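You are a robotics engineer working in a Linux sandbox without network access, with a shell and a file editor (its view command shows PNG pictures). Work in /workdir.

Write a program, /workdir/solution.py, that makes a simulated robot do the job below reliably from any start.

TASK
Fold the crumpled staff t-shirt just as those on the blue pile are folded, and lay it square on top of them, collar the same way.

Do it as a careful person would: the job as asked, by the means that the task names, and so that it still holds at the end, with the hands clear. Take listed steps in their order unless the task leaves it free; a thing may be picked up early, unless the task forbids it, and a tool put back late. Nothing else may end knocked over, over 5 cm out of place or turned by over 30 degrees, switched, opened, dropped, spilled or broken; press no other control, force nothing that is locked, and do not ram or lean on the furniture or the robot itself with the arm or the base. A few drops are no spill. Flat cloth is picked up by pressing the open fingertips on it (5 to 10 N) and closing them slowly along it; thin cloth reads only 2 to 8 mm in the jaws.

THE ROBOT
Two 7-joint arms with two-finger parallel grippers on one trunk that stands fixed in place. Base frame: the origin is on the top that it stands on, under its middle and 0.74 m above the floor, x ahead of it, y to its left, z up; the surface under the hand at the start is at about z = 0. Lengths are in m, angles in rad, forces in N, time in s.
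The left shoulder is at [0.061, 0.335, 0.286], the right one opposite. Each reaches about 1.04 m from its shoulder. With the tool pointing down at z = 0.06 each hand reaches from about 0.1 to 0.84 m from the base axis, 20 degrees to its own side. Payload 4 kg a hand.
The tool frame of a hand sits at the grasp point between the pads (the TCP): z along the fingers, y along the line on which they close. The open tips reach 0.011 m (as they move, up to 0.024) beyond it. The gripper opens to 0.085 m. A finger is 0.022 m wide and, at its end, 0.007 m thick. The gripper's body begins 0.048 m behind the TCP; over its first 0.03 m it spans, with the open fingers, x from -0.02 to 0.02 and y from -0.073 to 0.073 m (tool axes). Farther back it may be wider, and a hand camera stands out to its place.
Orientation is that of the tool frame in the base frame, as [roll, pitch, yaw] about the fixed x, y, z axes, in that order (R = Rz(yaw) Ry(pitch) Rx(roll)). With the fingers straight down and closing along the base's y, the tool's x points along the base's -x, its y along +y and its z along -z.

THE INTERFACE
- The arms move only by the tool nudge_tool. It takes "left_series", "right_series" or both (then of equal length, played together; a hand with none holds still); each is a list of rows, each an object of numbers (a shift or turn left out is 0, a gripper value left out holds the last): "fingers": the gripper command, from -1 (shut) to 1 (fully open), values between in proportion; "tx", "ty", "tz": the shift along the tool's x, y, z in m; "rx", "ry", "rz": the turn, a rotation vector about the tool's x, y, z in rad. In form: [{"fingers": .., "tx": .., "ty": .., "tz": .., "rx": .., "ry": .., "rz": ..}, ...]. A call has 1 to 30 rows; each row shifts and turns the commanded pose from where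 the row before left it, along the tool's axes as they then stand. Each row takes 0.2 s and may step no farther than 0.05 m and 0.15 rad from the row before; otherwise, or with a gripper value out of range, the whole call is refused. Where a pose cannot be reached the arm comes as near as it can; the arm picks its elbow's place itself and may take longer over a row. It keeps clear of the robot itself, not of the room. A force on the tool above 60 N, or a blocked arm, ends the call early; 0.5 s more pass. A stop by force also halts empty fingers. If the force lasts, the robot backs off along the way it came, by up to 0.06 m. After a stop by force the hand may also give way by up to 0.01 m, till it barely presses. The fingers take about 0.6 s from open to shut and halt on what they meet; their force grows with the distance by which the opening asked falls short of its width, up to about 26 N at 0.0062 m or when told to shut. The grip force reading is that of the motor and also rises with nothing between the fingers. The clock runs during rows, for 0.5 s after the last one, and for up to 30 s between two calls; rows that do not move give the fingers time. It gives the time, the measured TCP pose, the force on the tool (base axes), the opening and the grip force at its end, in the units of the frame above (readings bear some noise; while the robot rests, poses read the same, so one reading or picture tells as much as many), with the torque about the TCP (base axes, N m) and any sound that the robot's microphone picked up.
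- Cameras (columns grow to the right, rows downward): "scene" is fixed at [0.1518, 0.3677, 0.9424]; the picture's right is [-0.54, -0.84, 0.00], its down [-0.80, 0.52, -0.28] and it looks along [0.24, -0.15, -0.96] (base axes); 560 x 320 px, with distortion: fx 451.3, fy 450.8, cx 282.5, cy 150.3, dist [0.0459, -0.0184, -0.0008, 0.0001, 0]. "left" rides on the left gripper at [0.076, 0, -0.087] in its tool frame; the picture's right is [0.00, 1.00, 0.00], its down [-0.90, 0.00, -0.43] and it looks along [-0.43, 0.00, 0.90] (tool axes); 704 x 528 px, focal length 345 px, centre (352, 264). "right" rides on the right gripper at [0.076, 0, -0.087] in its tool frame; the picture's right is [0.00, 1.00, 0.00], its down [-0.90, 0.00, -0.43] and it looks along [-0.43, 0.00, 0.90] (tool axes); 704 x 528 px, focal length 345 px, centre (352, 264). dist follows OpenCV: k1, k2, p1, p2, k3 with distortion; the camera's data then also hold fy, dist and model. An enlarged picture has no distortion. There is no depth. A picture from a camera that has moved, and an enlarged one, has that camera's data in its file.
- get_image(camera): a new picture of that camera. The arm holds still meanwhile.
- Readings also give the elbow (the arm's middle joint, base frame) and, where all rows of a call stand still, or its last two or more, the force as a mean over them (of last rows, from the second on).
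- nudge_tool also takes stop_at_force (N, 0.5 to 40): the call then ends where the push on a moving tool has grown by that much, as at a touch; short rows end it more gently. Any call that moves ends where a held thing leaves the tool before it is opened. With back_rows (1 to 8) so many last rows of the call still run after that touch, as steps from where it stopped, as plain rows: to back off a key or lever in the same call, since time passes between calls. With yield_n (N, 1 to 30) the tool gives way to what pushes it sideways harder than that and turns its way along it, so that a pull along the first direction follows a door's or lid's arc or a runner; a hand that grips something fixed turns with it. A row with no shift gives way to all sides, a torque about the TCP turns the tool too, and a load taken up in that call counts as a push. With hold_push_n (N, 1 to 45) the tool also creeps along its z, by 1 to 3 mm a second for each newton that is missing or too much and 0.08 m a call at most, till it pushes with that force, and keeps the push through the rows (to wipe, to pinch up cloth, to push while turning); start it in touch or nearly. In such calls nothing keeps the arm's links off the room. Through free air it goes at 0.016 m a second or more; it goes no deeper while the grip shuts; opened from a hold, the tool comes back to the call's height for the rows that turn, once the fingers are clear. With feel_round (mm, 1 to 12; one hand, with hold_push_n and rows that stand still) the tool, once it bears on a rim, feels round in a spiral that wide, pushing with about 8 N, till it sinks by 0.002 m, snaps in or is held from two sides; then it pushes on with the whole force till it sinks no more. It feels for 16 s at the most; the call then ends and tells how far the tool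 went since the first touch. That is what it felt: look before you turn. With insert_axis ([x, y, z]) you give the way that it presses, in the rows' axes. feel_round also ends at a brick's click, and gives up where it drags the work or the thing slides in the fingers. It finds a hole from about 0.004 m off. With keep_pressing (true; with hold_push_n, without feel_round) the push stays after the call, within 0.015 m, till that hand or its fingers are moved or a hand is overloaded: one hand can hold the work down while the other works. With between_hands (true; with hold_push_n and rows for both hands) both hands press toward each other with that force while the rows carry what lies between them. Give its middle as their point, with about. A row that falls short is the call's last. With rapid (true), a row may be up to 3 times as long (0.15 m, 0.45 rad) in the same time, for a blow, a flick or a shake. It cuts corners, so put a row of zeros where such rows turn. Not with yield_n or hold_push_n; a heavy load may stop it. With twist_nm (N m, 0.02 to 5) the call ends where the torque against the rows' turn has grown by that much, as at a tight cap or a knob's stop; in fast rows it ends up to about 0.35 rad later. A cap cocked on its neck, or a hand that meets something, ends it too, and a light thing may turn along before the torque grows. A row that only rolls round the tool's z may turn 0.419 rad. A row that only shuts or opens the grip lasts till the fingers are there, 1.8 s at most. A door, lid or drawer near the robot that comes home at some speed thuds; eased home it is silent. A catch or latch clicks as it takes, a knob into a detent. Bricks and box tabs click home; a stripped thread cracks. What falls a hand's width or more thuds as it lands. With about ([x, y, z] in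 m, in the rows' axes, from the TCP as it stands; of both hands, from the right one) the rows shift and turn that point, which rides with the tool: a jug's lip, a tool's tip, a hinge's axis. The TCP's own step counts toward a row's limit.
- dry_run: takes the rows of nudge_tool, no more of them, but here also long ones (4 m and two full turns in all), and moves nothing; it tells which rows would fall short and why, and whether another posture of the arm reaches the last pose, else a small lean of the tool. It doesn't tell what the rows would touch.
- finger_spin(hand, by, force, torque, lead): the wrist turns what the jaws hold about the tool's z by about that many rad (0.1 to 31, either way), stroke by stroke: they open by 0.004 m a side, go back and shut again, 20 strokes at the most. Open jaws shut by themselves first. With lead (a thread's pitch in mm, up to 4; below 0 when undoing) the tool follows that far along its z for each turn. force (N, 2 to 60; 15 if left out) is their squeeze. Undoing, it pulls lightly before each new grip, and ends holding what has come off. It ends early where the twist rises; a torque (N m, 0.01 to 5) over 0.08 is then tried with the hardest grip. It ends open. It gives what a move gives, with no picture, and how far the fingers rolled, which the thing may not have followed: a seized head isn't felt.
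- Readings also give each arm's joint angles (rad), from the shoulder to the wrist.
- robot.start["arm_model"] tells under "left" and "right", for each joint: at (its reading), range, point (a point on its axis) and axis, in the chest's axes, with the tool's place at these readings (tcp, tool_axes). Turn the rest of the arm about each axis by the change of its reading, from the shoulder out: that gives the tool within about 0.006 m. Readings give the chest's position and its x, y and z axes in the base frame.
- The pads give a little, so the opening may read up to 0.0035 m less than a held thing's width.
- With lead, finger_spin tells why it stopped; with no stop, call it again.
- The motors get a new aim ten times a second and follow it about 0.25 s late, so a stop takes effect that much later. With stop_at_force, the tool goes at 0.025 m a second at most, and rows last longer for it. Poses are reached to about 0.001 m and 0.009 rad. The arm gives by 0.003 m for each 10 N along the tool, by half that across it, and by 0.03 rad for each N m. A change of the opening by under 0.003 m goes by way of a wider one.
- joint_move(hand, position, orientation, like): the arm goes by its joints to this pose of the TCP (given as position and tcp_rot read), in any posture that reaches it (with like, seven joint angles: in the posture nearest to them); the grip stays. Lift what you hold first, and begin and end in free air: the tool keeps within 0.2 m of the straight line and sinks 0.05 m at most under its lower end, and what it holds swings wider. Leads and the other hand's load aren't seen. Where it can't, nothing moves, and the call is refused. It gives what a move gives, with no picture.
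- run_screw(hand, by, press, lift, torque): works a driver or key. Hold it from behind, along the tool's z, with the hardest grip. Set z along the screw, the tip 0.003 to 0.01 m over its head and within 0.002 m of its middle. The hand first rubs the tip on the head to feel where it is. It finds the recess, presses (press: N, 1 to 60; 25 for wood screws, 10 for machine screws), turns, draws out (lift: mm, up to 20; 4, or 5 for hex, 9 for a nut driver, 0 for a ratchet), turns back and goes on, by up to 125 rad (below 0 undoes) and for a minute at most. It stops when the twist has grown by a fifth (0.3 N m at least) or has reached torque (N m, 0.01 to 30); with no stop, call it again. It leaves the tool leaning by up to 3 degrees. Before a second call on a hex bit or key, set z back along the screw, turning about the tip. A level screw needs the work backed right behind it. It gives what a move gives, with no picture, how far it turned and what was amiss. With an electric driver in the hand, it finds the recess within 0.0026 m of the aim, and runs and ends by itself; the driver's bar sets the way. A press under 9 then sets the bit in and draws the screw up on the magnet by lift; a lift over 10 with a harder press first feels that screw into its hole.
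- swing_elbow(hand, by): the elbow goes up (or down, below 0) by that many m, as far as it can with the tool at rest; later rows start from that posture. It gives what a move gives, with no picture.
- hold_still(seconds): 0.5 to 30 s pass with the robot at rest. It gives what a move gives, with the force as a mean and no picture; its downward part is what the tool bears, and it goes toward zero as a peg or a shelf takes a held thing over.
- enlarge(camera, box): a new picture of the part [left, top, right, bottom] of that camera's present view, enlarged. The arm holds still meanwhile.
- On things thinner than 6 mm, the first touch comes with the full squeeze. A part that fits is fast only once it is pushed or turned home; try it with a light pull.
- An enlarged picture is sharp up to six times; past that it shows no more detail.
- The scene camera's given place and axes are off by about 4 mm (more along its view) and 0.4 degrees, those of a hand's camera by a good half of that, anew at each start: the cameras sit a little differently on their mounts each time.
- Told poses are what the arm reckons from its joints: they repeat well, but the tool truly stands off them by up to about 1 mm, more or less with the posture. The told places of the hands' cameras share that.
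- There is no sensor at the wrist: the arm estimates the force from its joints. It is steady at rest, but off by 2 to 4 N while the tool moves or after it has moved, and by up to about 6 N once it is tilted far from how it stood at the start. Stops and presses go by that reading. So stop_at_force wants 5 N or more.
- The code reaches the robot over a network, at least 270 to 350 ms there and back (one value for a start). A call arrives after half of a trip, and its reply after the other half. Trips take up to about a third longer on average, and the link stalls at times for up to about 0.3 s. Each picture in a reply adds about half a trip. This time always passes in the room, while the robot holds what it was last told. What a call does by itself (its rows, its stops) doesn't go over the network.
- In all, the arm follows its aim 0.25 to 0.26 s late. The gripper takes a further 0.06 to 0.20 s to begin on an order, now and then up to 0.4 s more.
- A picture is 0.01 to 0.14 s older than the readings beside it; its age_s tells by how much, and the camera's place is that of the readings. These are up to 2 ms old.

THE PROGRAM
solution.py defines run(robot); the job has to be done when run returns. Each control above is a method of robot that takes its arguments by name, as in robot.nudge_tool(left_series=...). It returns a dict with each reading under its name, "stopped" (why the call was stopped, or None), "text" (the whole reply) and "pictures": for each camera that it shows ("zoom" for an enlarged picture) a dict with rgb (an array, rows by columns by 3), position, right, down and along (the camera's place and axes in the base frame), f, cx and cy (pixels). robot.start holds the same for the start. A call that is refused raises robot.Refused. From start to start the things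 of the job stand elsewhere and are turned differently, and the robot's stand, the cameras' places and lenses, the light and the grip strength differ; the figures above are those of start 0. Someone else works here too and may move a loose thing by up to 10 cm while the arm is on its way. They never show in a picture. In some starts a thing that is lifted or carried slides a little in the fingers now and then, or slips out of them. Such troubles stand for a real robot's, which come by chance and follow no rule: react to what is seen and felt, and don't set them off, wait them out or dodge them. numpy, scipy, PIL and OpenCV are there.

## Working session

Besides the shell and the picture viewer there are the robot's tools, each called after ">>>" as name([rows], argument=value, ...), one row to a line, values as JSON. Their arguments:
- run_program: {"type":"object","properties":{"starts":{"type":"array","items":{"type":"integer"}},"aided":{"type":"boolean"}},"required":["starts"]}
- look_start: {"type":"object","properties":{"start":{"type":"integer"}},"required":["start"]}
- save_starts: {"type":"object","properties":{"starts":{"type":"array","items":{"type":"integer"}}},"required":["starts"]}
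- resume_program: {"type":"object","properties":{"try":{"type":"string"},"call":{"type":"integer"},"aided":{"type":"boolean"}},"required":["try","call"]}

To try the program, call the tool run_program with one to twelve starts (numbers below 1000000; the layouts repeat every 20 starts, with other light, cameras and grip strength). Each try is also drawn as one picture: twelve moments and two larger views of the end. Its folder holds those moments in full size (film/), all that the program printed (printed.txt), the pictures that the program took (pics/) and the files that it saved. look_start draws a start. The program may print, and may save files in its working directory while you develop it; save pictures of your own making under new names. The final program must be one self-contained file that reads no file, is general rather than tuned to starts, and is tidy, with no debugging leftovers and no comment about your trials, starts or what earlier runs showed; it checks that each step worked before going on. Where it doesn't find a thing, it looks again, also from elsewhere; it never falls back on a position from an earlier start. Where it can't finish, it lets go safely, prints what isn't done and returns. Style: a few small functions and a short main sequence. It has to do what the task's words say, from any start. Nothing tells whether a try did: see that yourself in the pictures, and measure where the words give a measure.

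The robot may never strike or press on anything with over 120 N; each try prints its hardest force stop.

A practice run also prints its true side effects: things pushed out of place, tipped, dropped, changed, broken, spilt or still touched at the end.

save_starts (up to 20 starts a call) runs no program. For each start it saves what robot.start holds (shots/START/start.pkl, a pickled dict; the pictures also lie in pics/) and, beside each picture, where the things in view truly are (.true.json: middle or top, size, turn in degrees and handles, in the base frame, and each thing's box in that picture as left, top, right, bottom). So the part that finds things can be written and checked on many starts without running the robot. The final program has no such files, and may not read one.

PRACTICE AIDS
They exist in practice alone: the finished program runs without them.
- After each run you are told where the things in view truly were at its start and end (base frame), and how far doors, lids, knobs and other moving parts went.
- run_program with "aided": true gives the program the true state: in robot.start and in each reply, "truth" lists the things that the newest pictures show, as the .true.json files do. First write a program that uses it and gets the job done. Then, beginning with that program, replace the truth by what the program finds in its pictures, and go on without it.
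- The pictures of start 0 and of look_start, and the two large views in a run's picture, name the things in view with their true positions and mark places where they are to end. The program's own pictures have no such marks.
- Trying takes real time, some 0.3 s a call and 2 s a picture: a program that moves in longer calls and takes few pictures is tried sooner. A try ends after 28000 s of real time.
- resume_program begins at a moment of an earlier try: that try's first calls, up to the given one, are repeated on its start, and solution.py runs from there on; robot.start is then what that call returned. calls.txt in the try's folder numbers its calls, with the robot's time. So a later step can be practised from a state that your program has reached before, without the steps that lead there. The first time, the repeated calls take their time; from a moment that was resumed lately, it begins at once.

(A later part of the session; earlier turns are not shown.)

```bash
cd /workdir; cat > dev/lib.py <<'EOF'
import numpy as np, cv2, pickle, time
from scipy.spatial.transform import Rotation as Rot

DOWN = np.diag([-1.0, 1.0, -1.0])

def tool(yaw=0.0, lean=(0, 0, 0)):
    return Rot.from_rotvec(lean).as_matrix() @ Rot.from_euler('z', yaw).as_matrix() @ DOWN

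class Arms:
    def __init__(s, robot):
        s.robot = robot
        s.last = robot.start
        s.n = 0
        s.sync(robot.start)
    def sync(s, r, hands=('left', 'right')):
        if not hasattr(s, 'p'): s.p, s.R = {}, {}
        for h in hands:
            s.p[h] = np.array(r[h + '_position'], float)
            s.R[h] = Rot.from_euler('xyz', r[h + '_tcp_rot']).as_matrix()
    def rows(s, h, poses):
        p, R, out = s.p[h], s.R[h], []
        for q, Q, g in poses:
            t = R.T @ (q - p); w = Rot.from_matrix(R.T @ Q).as_rotvec()
            row = dict(zip(('tx','ty','tz','rx','ry','rz'), map(float, (*t, *w))))
            if g is not None: row['fingers'] = float(g)
            out.append(row); p, R = q, Q
        return out
    def play(s, paths, **kw):
        n = len(next(iter(paths.values())))
        for i in range(0, n, 30):
            args = {h + '_series': s.rows(h, P[i:i + 30]) for h, P in paths.items()}
            r = s.robot.nudge_tool(**args, **kw)
            s.last = r
            s.sync(r, paths)
            if r['stopped']:
                print('stopped', r['stopped']); break
        return r
    def line(s, h, p, R, n, g=None, start=None):
        p0, R0 = start or (s.p[h], s.R[h])
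        w = Rot.from_matrix(R @ R0.T).as_rotvec()
        return [(p0 + (np.array(p) - p0) * k / n, Rot.from_rotvec(w * k / n).as_matrix() @ R0, g) for k in range(1, n + 1)]
    def go(s, step=0.045, turn=0.14, g=None, kw={}, **goals):
        n = 1
        for h, (p, R) in goals.items():
            n = max(n, np.linalg.norm(np.array(p) - s.p[h]) / step, Rot.from_matrix(R @ s.R[h].T).magnitude() / turn)
        n = int(np.ceil(n))
        return s.play({h: s.line(h, p, R, n, g) for h, (p, R) in goals.items()}, **kw)
    def snap(s, cam, name=None):
        r = s.robot.get_image(camera=cam)
        pic = r['pictures'][cam]
        s.n += 1
        pickle.dump(dict(pic=pic, truth=r.get('truth')), open(f'p_{name or s.n}_{cam}.pkl', 'wb'))
        return pic
EOF
cat > dev/e1.py <<'EOF'
def run(robot):
    A = Arms(robot)
    t0 = time.time()
    def rep(tag):
        r = A.last
        print(tag, 'real', round(time.time() - t0, 1), 't', r['t'], r['left_position'], r['left_tcp_rot'], r['right_position'], r['right_tcp_rot'], r['left_joint angles'], r['right_joint angles'], list(r['pictures']), flush=True)
    A.go(left=((0.36, 0.50, 0.50), tool(0, (0, 0.35, 0))), right=((0.36, 0.0, 0.50), tool(0, (0, 0.35, 0)))); rep('a')
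    print(A.last['text']); print(A.last.get('truth'))
    A.snap('left', 'a'); A.snap('right', 'a'); rep('a2')
    A.go(left=((0.30, 0.78, 0.42), tool(0, (0, 0.43, 0))), right=((0.33, -0.25, 0.50), tool(0, (0, 0.43, 0)))); rep('b')
    A.snap('left', 'b'); A.snap('right', 'b'); rep('b2')
    A.go(left=((0.22, 0.80, 0.25), tool(0, (0, 0.43, 0))), right=((0.33, 0.05, 0.45), tool(0, (0, 0.6, 0)))); rep('c')
    A.snap('left', 'c'); A.snap('right', 'c'); A.snap('scene', 'c'); rep('c2')
    A.go(left=((0.36, 0.47, 0.32), tool(0, (0, 0.43, 0)))); rep('d')
    A.snap('left', 'd')
EOF
cat dev/lib.py dev/e1.py > solution.py
```

```text
(no output)
```

>>> run_program(starts=[0], aided=true)

```text
start 0: the program ran to its end; ended at 13 s after 12 calls; force stops 0; side effects: none; picture: runs/003_start0/film.png
truly, at the start (base frame, m): crumpled staff t-shirt middle [0.281, 0.432, 0.022], its own corners (two of the hem, then the upper outer ends) [[0.177, 0.532, 0.002], [0.161, 0.4, 0.001], [0.17, 0.547, 0.025], [0.369, 0.436, 0.027]], the middle of its top edge [0.492, 0.52, 0.002], 27% lying open
truly, at the end (base frame, m): crumpled staff t-shirt middle [0.281, 0.432, 0.022], its own corners (two of the hem, then the upper outer ends) [[0.177, 0.532, 0.002], [0.161, 0.4, 0.001], [0.17, 0.547, 0.025], [0.369, 0.436, 0.027]], the middle of its top edge [0.492, 0.52, 0.002], 27% lying open
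, 0.0]
left_opening: 0.0853
left_grip_force: 0.0
left_joint angles: [-0.082, 0.312, 0.524, 1.045, 0.002, 2.053, -2.539]
left_elbow: [0.1908, 0.3471, 0.685]
right_position: [0.3648, 0.0004, 0.4495]
right_tcp_rot: [3.14, -0.244, 3.14]
right_force: [-0.3, -1.3, 1.7]
right_moment: [0.04, -0.12, -0.14]
right_opening: 0.0853
right_grip_force: 0.1
right_joint angles: [0.62, 0.517, -0.222, 0.75, -0.08, 2.051, 2.286]
right_elbow: [0.2309, -0.2139, 0.652]
right hand out of reach, approached as far as the arm can: row 4 (row 4: joint 6 at its end (1 is at the shoulder); short by 0.016 m and 0.035 rad)
left joints allow a turn about the tool's z of: [5.585, -0.349]
right joints allow a turn about the tool's z of: [5.411, -0.873]
chest position: [-0.0001, -0.0001, 0.2858]
chest axes: [[1.0, 0.0, 0.0], [0.0, 1.0, 0.0], [0.0, 0.0, 1.0]]
[{'name': 'crumpled staff t-shirt', 'centre': [0.281, 0.432, 0.022], 'corners': [[0.589, 0.44, 0.007], [0.573, 0.513, 0.002], [0.036, 0.518, 0.008], [0.188, 0.325, 0.015]], 'top_z': 0.081, 'own_corners': [[0.177, 0.532, 0.002], [0.161, 0.4, 0.001], [0.17, 0.547, 0.025], [0.369, 0.436, 0.027]], 'lies_open': 0.27, 'neck': [0.492, 0.52, 0.002]}]
a2 real 6.2 t 2.5 [0.3714, 0.4993, 0.4643] [3.141, -0.276, -3.142] [0.3648, 0.0004, 0.4495] [3.14, -0.244, 3.14] [-0.082, 0.312, 0.524, 1.045, 0.002, 2.053, -2.539] [0.62, 0.517, -0.222, 0.75, -0.08, 2.051, 2.286] []
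b real 8.5 t 5.9 [0.352, 0.5778, 0.4525] [-3.138, -0.319, -3.14] [0.3576, -0.0497, 0.4597] [3.131, -0.278, -3.14] [-0.26, 0.396, 0.564, 0.984, 0.021, 2.044, -2.325] [0.4, 0.452, -0.463, 0.862, -0.017, 2.051, 2.297] []
b2 real 12.4 t 5.9 [0.352, 0.5778, 0.4525] [-3.138, -0.319, -3.14] [0.3576, -0.0497, 0.4597] [3.131, -0.278, -3.14] [-0.26, 0.396, 0.564, 0.984, 0.021, 2.044, -2.325] [0.4, 0.452, -0.463, 0.862, -0.017, 2.051, 2.297] []
c real 14.6 t 8.8 [0.3353, 0.6072, 0.427] [-3.138, -0.337, -3.141] [0.3561, -0.0459, 0.4593] [3.126, -0.285, -3.138] [-0.309, 0.405, 0.574, 1.065, 0.042, 1.955, -2.26] [0.403, 0.457, -0.464, 0.859, -0.024, 2.049, 2.29] []
c2 real 19.7 t 8.8 [0.3353, 0.6072, 0.427] [-3.138, -0.337, -3.141] [0.3561, -0.0459, 0.4593] [3.126, -0.285, -3.138] [-0.309, 0.405, 0.574, 1.065, 0.042, 1.955, -2.26] [0.403, 0.457, -0.464, 0.859, -0.024, 2.049, 2.29] []
d real 21.5 t 11.9 [0.3598, 0.4697, 0.3196] [3.133, -0.429, -3.141] [0.3561, -0.0459, 0.4592] [3.126, -0.285, -3.138] [0.038, 0.37, 0.51, 1.487, 0.023, 1.709, -2.665] [0.403, 0.457, -0.464, 0.859, -0.024, 2.049, 2.29] []
```

```bash
cd /workdir; ls -R runs/003_start0 | head -60; cat runs/003_start0/calls.txt; head -40 runs/003_start0/printed.txt
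```

```text
runs/003_start0:
calls.txt
film
film.png
p_a_left.pkl
p_a_right.pkl
p_b_left.pkl
p_b_right.pkl
p_c_left.pkl
p_c_right.pkl
p_c_scene.pkl
p_d_left.pkl
pics
printed.txt
solution.py

runs/003_start0/film:
00_0s.png
01_0s.png
02_6s.png
03_6s.png
04_6s.png
05_6s.png
06_10s.png
07_10s.png
08_10s.png
09_10s.png
10_13s.png
11_13s.png

runs/003_start0/pics:
000_left.json
000_left.png
000_right.json
000_right.png
000_scene.json
000_scene.png
002_left.json
002_left.png
003_right.json
003_right.png
006_left.json
006_left.png
007_right.json
007_right.png
009_left.json
009_left.png
010_right.json
010_right.png
011_scene.json
011_scene.png
013_left.json
013_left.png
1 2.5 s nudge_tool
2 2.9 s get_image
3 3.4 s get_image
4 5.9 s nudge_tool
5 6.2 s get_image
6 6.8 s get_image
7 8.8 s nudge_tool
8 9.1 s get_image
9 9.6 s get_image
10 10.1 s get_image
11 11.9 s nudge_tool
12 12.3 s get_image
a real 2.5 t 2.5 [0.3714, 0.4993, 0.4643] [3.141, -0.276, -3.142] [0.3648, 0.0004, 0.4495] [3.14, -0.244, 3.14] [-0.082, 0.312, 0.524, 1.045, 0.002, 2.053, -2.539] [0.62, 0.517, -0.222, 0.75, -0.08, 2.051, 2.286] []
t: 2.5
left_position: [0.3714, 0.4993, 0.4643]
left_tcp_rot: [3.141, -0.276, -3.142]
left_force: [-1.6, -0.4, -0.7]
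left_moment: [0.06, -0.23, 0.0]
left_opening: 0.0853
left_grip_force: 0.0
left_joint angles: [-0.082, 0.312, 0.524, 1.045, 0.002, 2.053, -2.539]
left_elbow: [0.1908, 0.3471, 0.685]
right_position: [0.3648, 0.0004, 0.4495]
right_tcp_rot: [3.14, -0.244, 3.14]
right_force: [-0.3, -1.3, 1.7]
right_moment: [0.04, -0.12, -0.14]
right_opening: 0.0853
right_grip_force: 0.1
right_joint angles: [0.62, 0.517, -0.222, 0.75, -0.08, 2.051, 2.286]
right_elbow: [0.2309, -0.2139, 0.652]
right hand out of reach, approached as far as the arm can: row 4 (row 4: joint 6 at its end (1 is at the shoulder); short by 0.016 m and 0.035 rad)
left joints allow a turn about the tool's z of: [5.585, -0.349]
right joints allow a turn about the tool's z of: [5.411, -0.873]
chest position: [-0.0001, -0.0001, 0.2858]
chest axes: [[1.0, 0.0, 0.0], [0.0, 1.0, 0.0], [0.0, 0.0, 1.0]]
[{'name': 'crumpled staff t-shirt', 'centre': [0.281, 0.432, 0.022], 'corners': [[0.589, 0.44, 0.007], [0.573, 0.513, 0.002], [0.036, 0.518, 0.008], [0.188, 0.325, 0.015]], 'top_z': 0.081, 'own_corners': [[0.177, 0.532, 0.002], [0.161, 0.4, 0.001], [0.17, 0.547, 0.025], [0.369, 0.436, 0.027]], 'lies_open': 0.27, 'neck': [0.492, 0.52, 0.002]}]
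a2 real 6.2 t 2.5 [0.3714, 0.4993, 0.4643] [3.141, -0.276, -3.142] [0.3648, 0.0004, 0.4495] [3.14, -0.244, 3.14] [-0.082, 0.312, 0.524, 1.045, 0.002, 2.053, -2.539] [0.62, 0.517, -0.222, 0.75, -0.08, 2.051, 2.286] []
b real 8.5 t 5.9 [0.352, 0.5778, 0.4525] [-3.138, -0.319, -3.14] [0.3576, -0.0497, 0.4597] [3.131, -0.278, -3.14] [-0.26, 0.396, 0.564, 0.984, 0.021, 2.044, -2.325] [0.4, 0.452, -0.463, 0.862, -0.017, 2.051, 2.297] []
b2 real 12.4 t 5.9 [0.352, 0.5778, 0.4525] [-3.138, -0.319, -3.14] [0.3576, -0.0497, 0.4597] [3.131, -0.278, -3.14] [-0.26, 0.396, 0.564, 0.984, 0.021, 2.044, -2.325] [0.4, 0.452, -0.463, 0.862, -0.017, 2.051, 2.297] []
c real 14.6 t 8.8 [0.3353, 0.6072, 0.427] [-3.138, -0.337, -3.141] [0.3561, -0.0459, 0.4593] [3.126, -0.285, -3.138] [-0.309, 0.405, 0.574, 1.065, 0.042, 1.955, -2.26] [0.403, 0.457, -0.464, 0.859, -0.024, 2.049, 2.29] []
c2 real 19.7 t 8.8 [0.3353, 0.6072, 0.427] [-3.138, -0.337, -3.141] [0.3561, -0.0459, 0.4593] [3.126, -0.285, -3.138] [-0.309, 0.405, 0.574, 1.065, 0.042, 1.955, -2.26] [0.403, 0.457, -0.464, 0.859, -0.024, 2.049, 2.29] []
d real 21.5 t 11.9 [0.3598, 0.4697, 0.3196] [3.133, -0.429, -3.141] [0.3561, -0.0459, 0.4592] [3.126, -0.285, -3.138] [0.038, 0.37, 0.51, 1.487, 0.023, 1.709, -2.665] [0.403, 0.457, -0.464, 0.859, -0.024, 2.049, 2.29] []
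```

View /workdir/runs/003_start0/film.png

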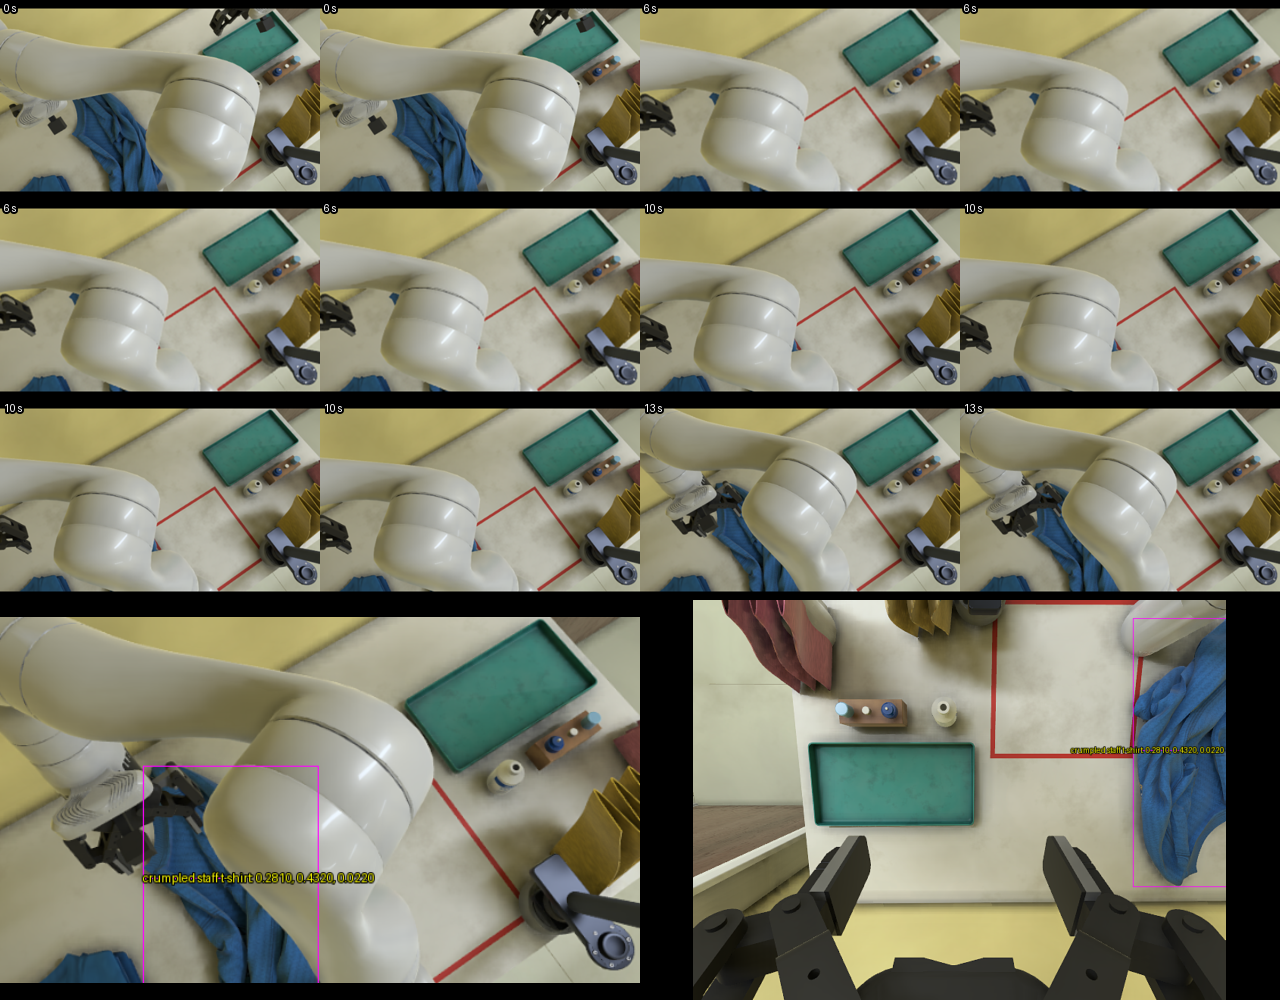

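```bash
cd /workdir; cat > dev/viz.py <<'EOF'
import numpy as np, cv2, pickle, json, sys
def load(path):
    if path.endswith('.pkl'):
        d = pickle.load(open(path, 'rb')); return d['pic']
    p = json.load(open(path[:-4] + '.json'))
    p = {k: (np.array(v) if isinstance(v, list) else v) for k, v in p.items()}
    p['rgb'] = cv2.imread(path)[..., ::-1].copy()
    return p
def project(pic, P):
    d = np.asarray(P, float) - pic['position']
    z = d @ pic['along']; x = d @ pic['right'] / z; y = d @ pic['down'] / z
    if 'dist' in pic:
        k1, k2, p1, p2, k3 = pic['dist']; r = x * x + y * y; s = 1 + k1 * r + k2 * r * r + k3 * r ** 3
        x, y = x * s + 2 * p1 * x * y + p2 * (r + 2 * x * x), y * s + p1 * (r + 2 * y * y) + 2 * p2 * x * y
    u = pic['f'] * x + pic['cx']; v = pic.get('fy', pic['f']) * y + pic['cy']
    return np.stack([np.where(z > 0, u, -1), np.where(z > 0, v, -1)], -1)
def ortho(pic, z=0.0, xr=(-0.1, 0.7), yr=(-0.5, 1.1), res=0.001, grid=True):
    xs = np.arange(xr[1], xr[0], -res); ys = np.arange(yr[1], yr[0], -res)
    X, Y = np.meshgrid(xs, ys, indexing='ij')
    uv = project(pic, np.stack([X, Y, np.full_like(X, z)], -1)).astype(np.float32)
    im = cv2.remap(pic['rgb'], uv[..., 0] - .5, uv[..., 1] - .5, cv2.INTER_CUBIC)[..., ::-1].copy()
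    if grid: draw_grid(im, xr, yr, res)
    return im
def draw_grid(im, xr, yr, res):
    ov = im.copy()
    for x in np.arange(np.ceil(xr[0] * 10), xr[1] * 10 + .01) / 10:
        r = int(round((xr[1] - x) / res)); cv2.line(ov, (0, r), (im.shape[1], r), (0, 255, 255), 1); cv2.putText(im, f'{x:.1f}', (2, r - 2), 0, .45, (0, 0, 255), 1); cv2.putText(ov, f'{x:.1f}', (2, r - 2), 0, .45, (0, 0, 255), 1)
    for y in np.arange(np.ceil(yr[0] * 10), yr[1] * 10 + .01) / 10:
        c = int(round((yr[1] - y) / res)); cv2.line(ov, (c, 0), (c, im.shape[0]), (0, 255, 255), 1); cv2.putText(im, f'{y:.1f}', (c + 2, 12), 0, .45, (0, 0, 255), 1); cv2.putText(ov, f'{y:.1f}', (c + 2, 12), 0, .45, (0, 0, 255), 1)
    cv2.addWeighted(ov, .3, im, .7, 0, im)
def sheet(ims, cols, scale=1.0):
    ims = [cv2.resize(m, None, fx=scale, fy=scale, interpolation=cv2.INTER_AREA) for m in ims]
    h = max(m.shape[0] for m in ims); w = max(m.shape[1] for m in ims)
    ims = [cv2.copyMakeBorder(m, 0, h - m.shape[0], 0, w - m.shape[1], cv2.BORDER_CONSTANT) for m in ims]
    while len(ims) % cols: ims.append(np.zeros_like(ims[0]))
    return np.vstack([np.hstack(ims[i:i + cols]) for i in range(0, len(ims), cols)])
EOF
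cd dev; python3 -c "
from viz import *
R='../runs/003_start0/'
a=ortho(load(R+'p_b_left.pkl'),res=0.001); b=ortho(load(R+'p_a_right.pkl'))
cv2.imwrite('o.png',np.vstack([a,b]))
"
```

```text
(no output)
```

View /workdir/dev/o.png

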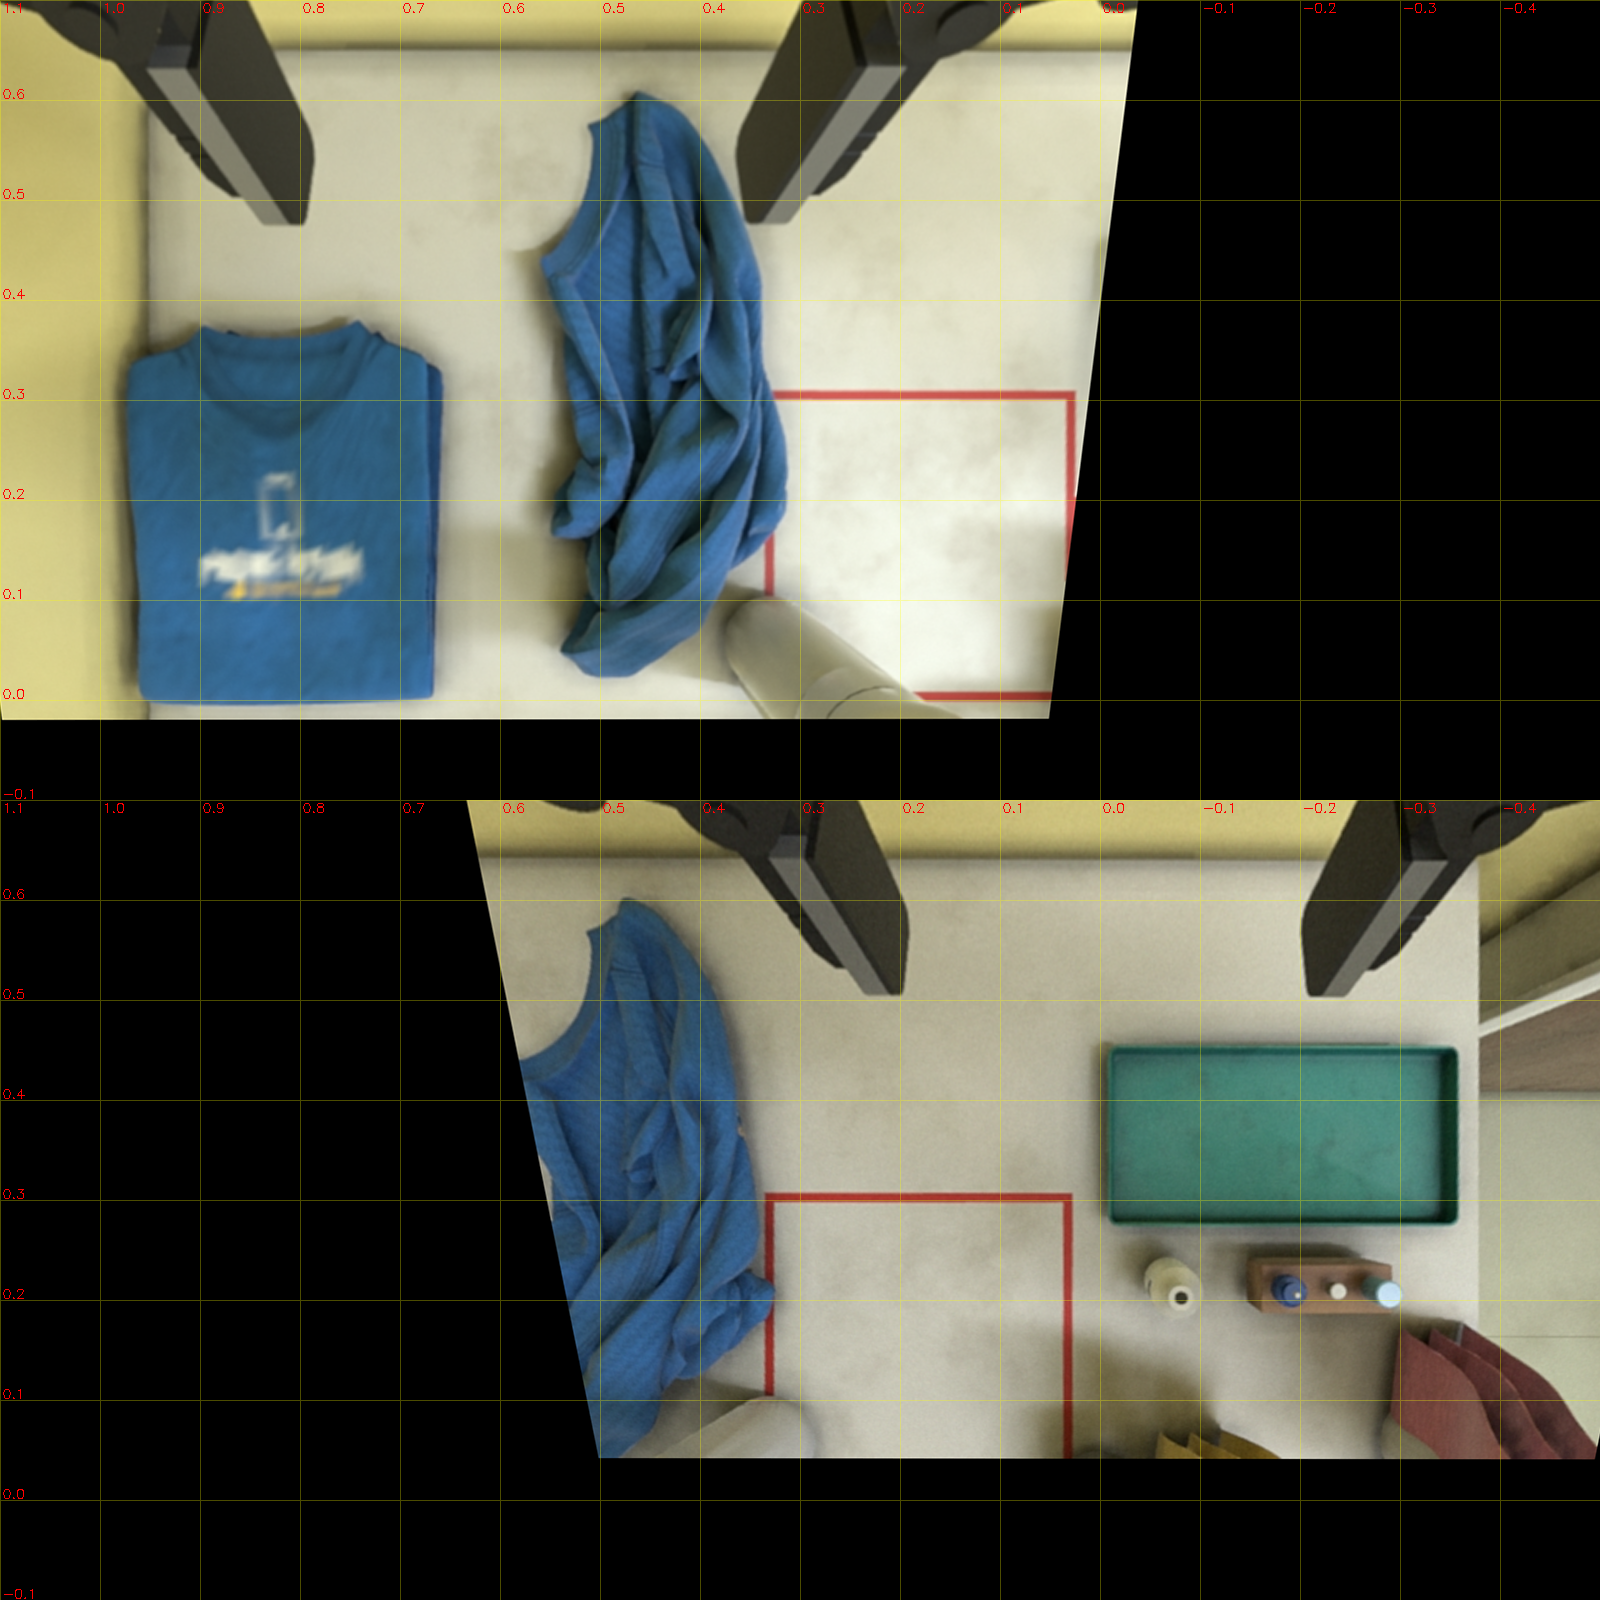

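```bash
cd /workdir; cat >> dev/lib.py <<'EOF'

def look(z, x_hint):
    z = np.array(z, float) / np.linalg.norm(z)
    x = np.array(x_hint, float); x -= z * (x @ z); x /= np.linalg.norm(x)
    return np.column_stack([x, np.cross(z, x), z])

T0 = time.time()
def rep(A, tag, hands=('left', 'right')):
    r = A.last
    print(f"[{tag}] real {time.time() - T0:.0f} t {r['t']}", flush=True)
    for h in hands:
        print('   ', h[0], r[h + '_position'], 'F', r[h + '_force'], 'open', r[h + '_opening'], r[h + '_grip_force'], 'q', r[h + '_joint angles'])
    for l in r['text'].split('\n'):
        if not l.startswith(('t:', 'left_', 'right_', 'chest', 'left joints', 'right joints')): print('    !', l)
def truth(A, r=None):
    for t in (r or A.last).get('truth') or []:
        if 'neck' in t: print('    truth', {k: t[k] for k in ('own_corners', 'neck', 'top_z', 'lies_open')})
EOF
cat > dev/e2.py <<'EOF'
def run(robot):
    A = Arms(robot)
    A.go(left=((0.46, 0.52, 0.14), tool(0, (0, 0.2, 0))), right=((0.45, -0.05, 0.40), look((0, 1, -0.5), (-0.5, 0, 0)))); rep(A, 'a')
    A.snap('left', 'a'); A.snap('right', 'a')
    r = robot.joint_move(hand='right', position=[0.5, -0.05, 0.45], orientation=list(Rot.from_matrix(look((0, 1, 0), (0, 0, 1))).as_euler('xyz'))); A.last = r; A.sync(r); rep(A, 'jm')
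    A.snap('right', 'b')
    A.go(right=((0.5, -0.05, 0.50), look((-0.3, 1, 1), (0, 0, 1)))); rep(A, 'up')
    A.snap('right', 'c')
    A.go(right=((0.5, -0.05, 0.45), look((0, 1, 0.25), (0, 0, 1))), left=((0.545, 0.485, 0.06), tool(np.pi / 2))); rep(A, 'above')
    A.snap('left', 'b')
    A.go(left=((0.545, 0.485, 0.06), tool(np.pi / 2)), g=-0.1)
    A.go(left=((0.545, 0.485, 0.0), tool(np.pi / 2)), step=0.005, kw=dict(stop_at_force=6)); rep(A, 'touch')
    p = A.p['left'].copy()
    A.play({'left': [(p, A.R['left'], g) for g in np.linspace(-0.2, -1, 8)] + [(p, A.R['left'], -1)] * 2}, hold_push_n=7); rep(A, 'pinch')
    A.go(left=((0.52, 0.485, 0.10), tool(np.pi / 2)), step=0.02); rep(A, 'lift')
    A.snap('left', 'c'); A.snap('right', 'd')
    A.go(left=((0.42, 0.45, 0.40), tool(np.pi / 2)), step=0.04); rep(A, 'lift2')
    A.snap('right', 'e'); truth(A)
EOF
cat dev/lib.py dev/e2.py > solution.py
```

```text
(no output)
```

>>> run_program(starts=[0], aided=true)

```text
start 0: the program ran to its end; ended at 26 s after 17 calls; force stops 0; side effects: none; picture: runs/004_start0/film.png
truly, at the start (base frame, m): crumpled staff t-shirt middle [0.281, 0.432, 0.022], its own corners (two of the hem, then the upper outer ends) [[0.177, 0.532, 0.002], [0.161, 0.4, 0.001], [0.17, 0.547, 0.025], [0.369, 0.436, 0.027]], the middle of its top edge [0.492, 0.52, 0.002], 27% lying open
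truly, at the end (base frame, m): crumpled staff t-shirt middle [0.281, 0.432, 0.021], its own corners (two of the hem, then the upper outer ends) [[0.177, 0.532, 0.002], [0.161, 0.4, 0.001], [0.17, 0.547, 0.025], [0.369, 0.436, 0.027]], the middle of its top edge [0.493, 0.522, 0.003], 27% lying open
-0.391, 1.192, -2.349]
    r [0.4999, -0.0501, 0.4499] F [0.6, -3.0, 0.0] open 0.0853 0.0 q [-0.627, 0.681, -0.88, 1.756, -1.234, 1.166, 2.197]
[up] real 19 t 10.8
    l [0.4597, 0.5204, 0.14] F [0.2, 0.6, -0.1] open 0.0853 0.0 q [0.065, 0.712, 0.768, 1.6, -0.391, 1.192, -2.349]
    r [0.5004, -0.0498, 0.5007] F [0.2, -2.9, 0.4] open 0.0853 0.0 q [-0.422, 1.229, -1.052, 1.611, -1.356, 1.491, 2.409]
[above] real 26 t 14.8
    l [0.5278, 0.4919, 0.0758] F [0.1, -0.5, -0.4] open 0.0853 0.1 q [0.33, 1.525, 1.874, 1.628, -1.475, 1.902, -3.065]
    r [0.4995, -0.0505, 0.457] F [-0.8, -2.5, 1.2] open 0.0853 0.0 q [-0.6, 0.941, -0.949, 1.803, -1.361, 1.244, 2.456]
    ! left hand out of reach, approached as far as the arm can: row 10 (row 10: joint 7 at its end (1 is at the shoulder); short by 0.005 m and 0.07 rad)
[touch] real 32 t 17.8
    l [0.5278, 0.4922, 0.0753] F [0.2, -1.4, -0.6] open 0.0384 0.0 q [0.307, 1.599, 1.969, 1.628, -1.543, 2.002, -3.061]
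    r [0.4999, -0.0507, 0.457] F [-0.4, -1.3, 1.5] open 0.0853 0.1 q [-0.6, 0.939, -0.949, 1.801, -1.36, 1.244, 2.454]
    ! left hand out of reach, approached as far as the arm can: row 1 (row 1: joint 7 at its end (1 is at the shoulder); short by 0.004 m and 0.017 rad)
[pinch] real 59 t 21.7
    l [0.526, 0.4911, 0.0332] F [0.0, 0.0, 0.0] open 0.0 20.8 q [0.323, 1.651, 1.897, 1.66, -1.593, 1.937, -3.067]
    r [0.4999, -0.0507, 0.457] F [0.0, -1.8, 0.9] open 0.0853 0.1 q [-0.6, 0.941, -0.949, 1.801, -1.36, 1.244, 2.454]
[lift] real 75 t 22.7
    l [0.5259, 0.4923, 0.0328] F [-0.3, -0.7, -0.7] open 0.0 21.5 q [0.339, 1.587, 1.812, 1.66, -1.534, 1.847, -3.061]
    r [0.4999, -0.0507, 0.457] F [-0.4, -2.0, 0.4] open 0.0853 0.0 q [-0.6, 0.941, -0.949, 1.801, -1.36, 1.244, 2.454]
    ! left hand out of reach, approached as far as the arm can: row 1 (row 1: joint 7 at its end (1 is at the shoulder); short by 0.017 m and 0.087 rad)
[lift2] real 110 t 25.6
    l [0.4738, 0.4725, 0.2069] F [0.9, -0.2, -1.1] open 0.0 20.4 q [0.374, 1.33, 2.091, 1.696, -1.216, 2.051, -3.06]
    r [0.5, -0.0507, 0.457] F [0.2, -2.9, 0.7] open 0.0853 0.1 q [-0.599, 0.941, -0.949, 1.799, -1.36, 1.244, 2.454]
    ! left hand out of reach, approached as far as the arm can: row 5 (row 5: joint 6, 7 at its end (1 is at the shoulder); short by 0.01 m and 0.017 rad)
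    truth {'own_corners': [[0.177, 0.532, 0.002], [0.161, 0.4, 0.001], [0.17, 0.547, 0.025], [0.369, 0.436, 0.027]], 'neck': [0.493, 0.522, 0.003], 'top_z': 0.081, 'lies_open': 0.27}
```

```bash
cd /workdir/dev; python3 -c "
from viz import *
R='../runs/004_start0/'
ims=[load(R+f'p_{n}.pkl')['rgb'][...,::-1] for n in ['a_left','a_right','b_right','c_right','b_left','e_right']]
cv2.imwrite('o.png',sheet(ims,2))
"
```

```text
(no output)
```

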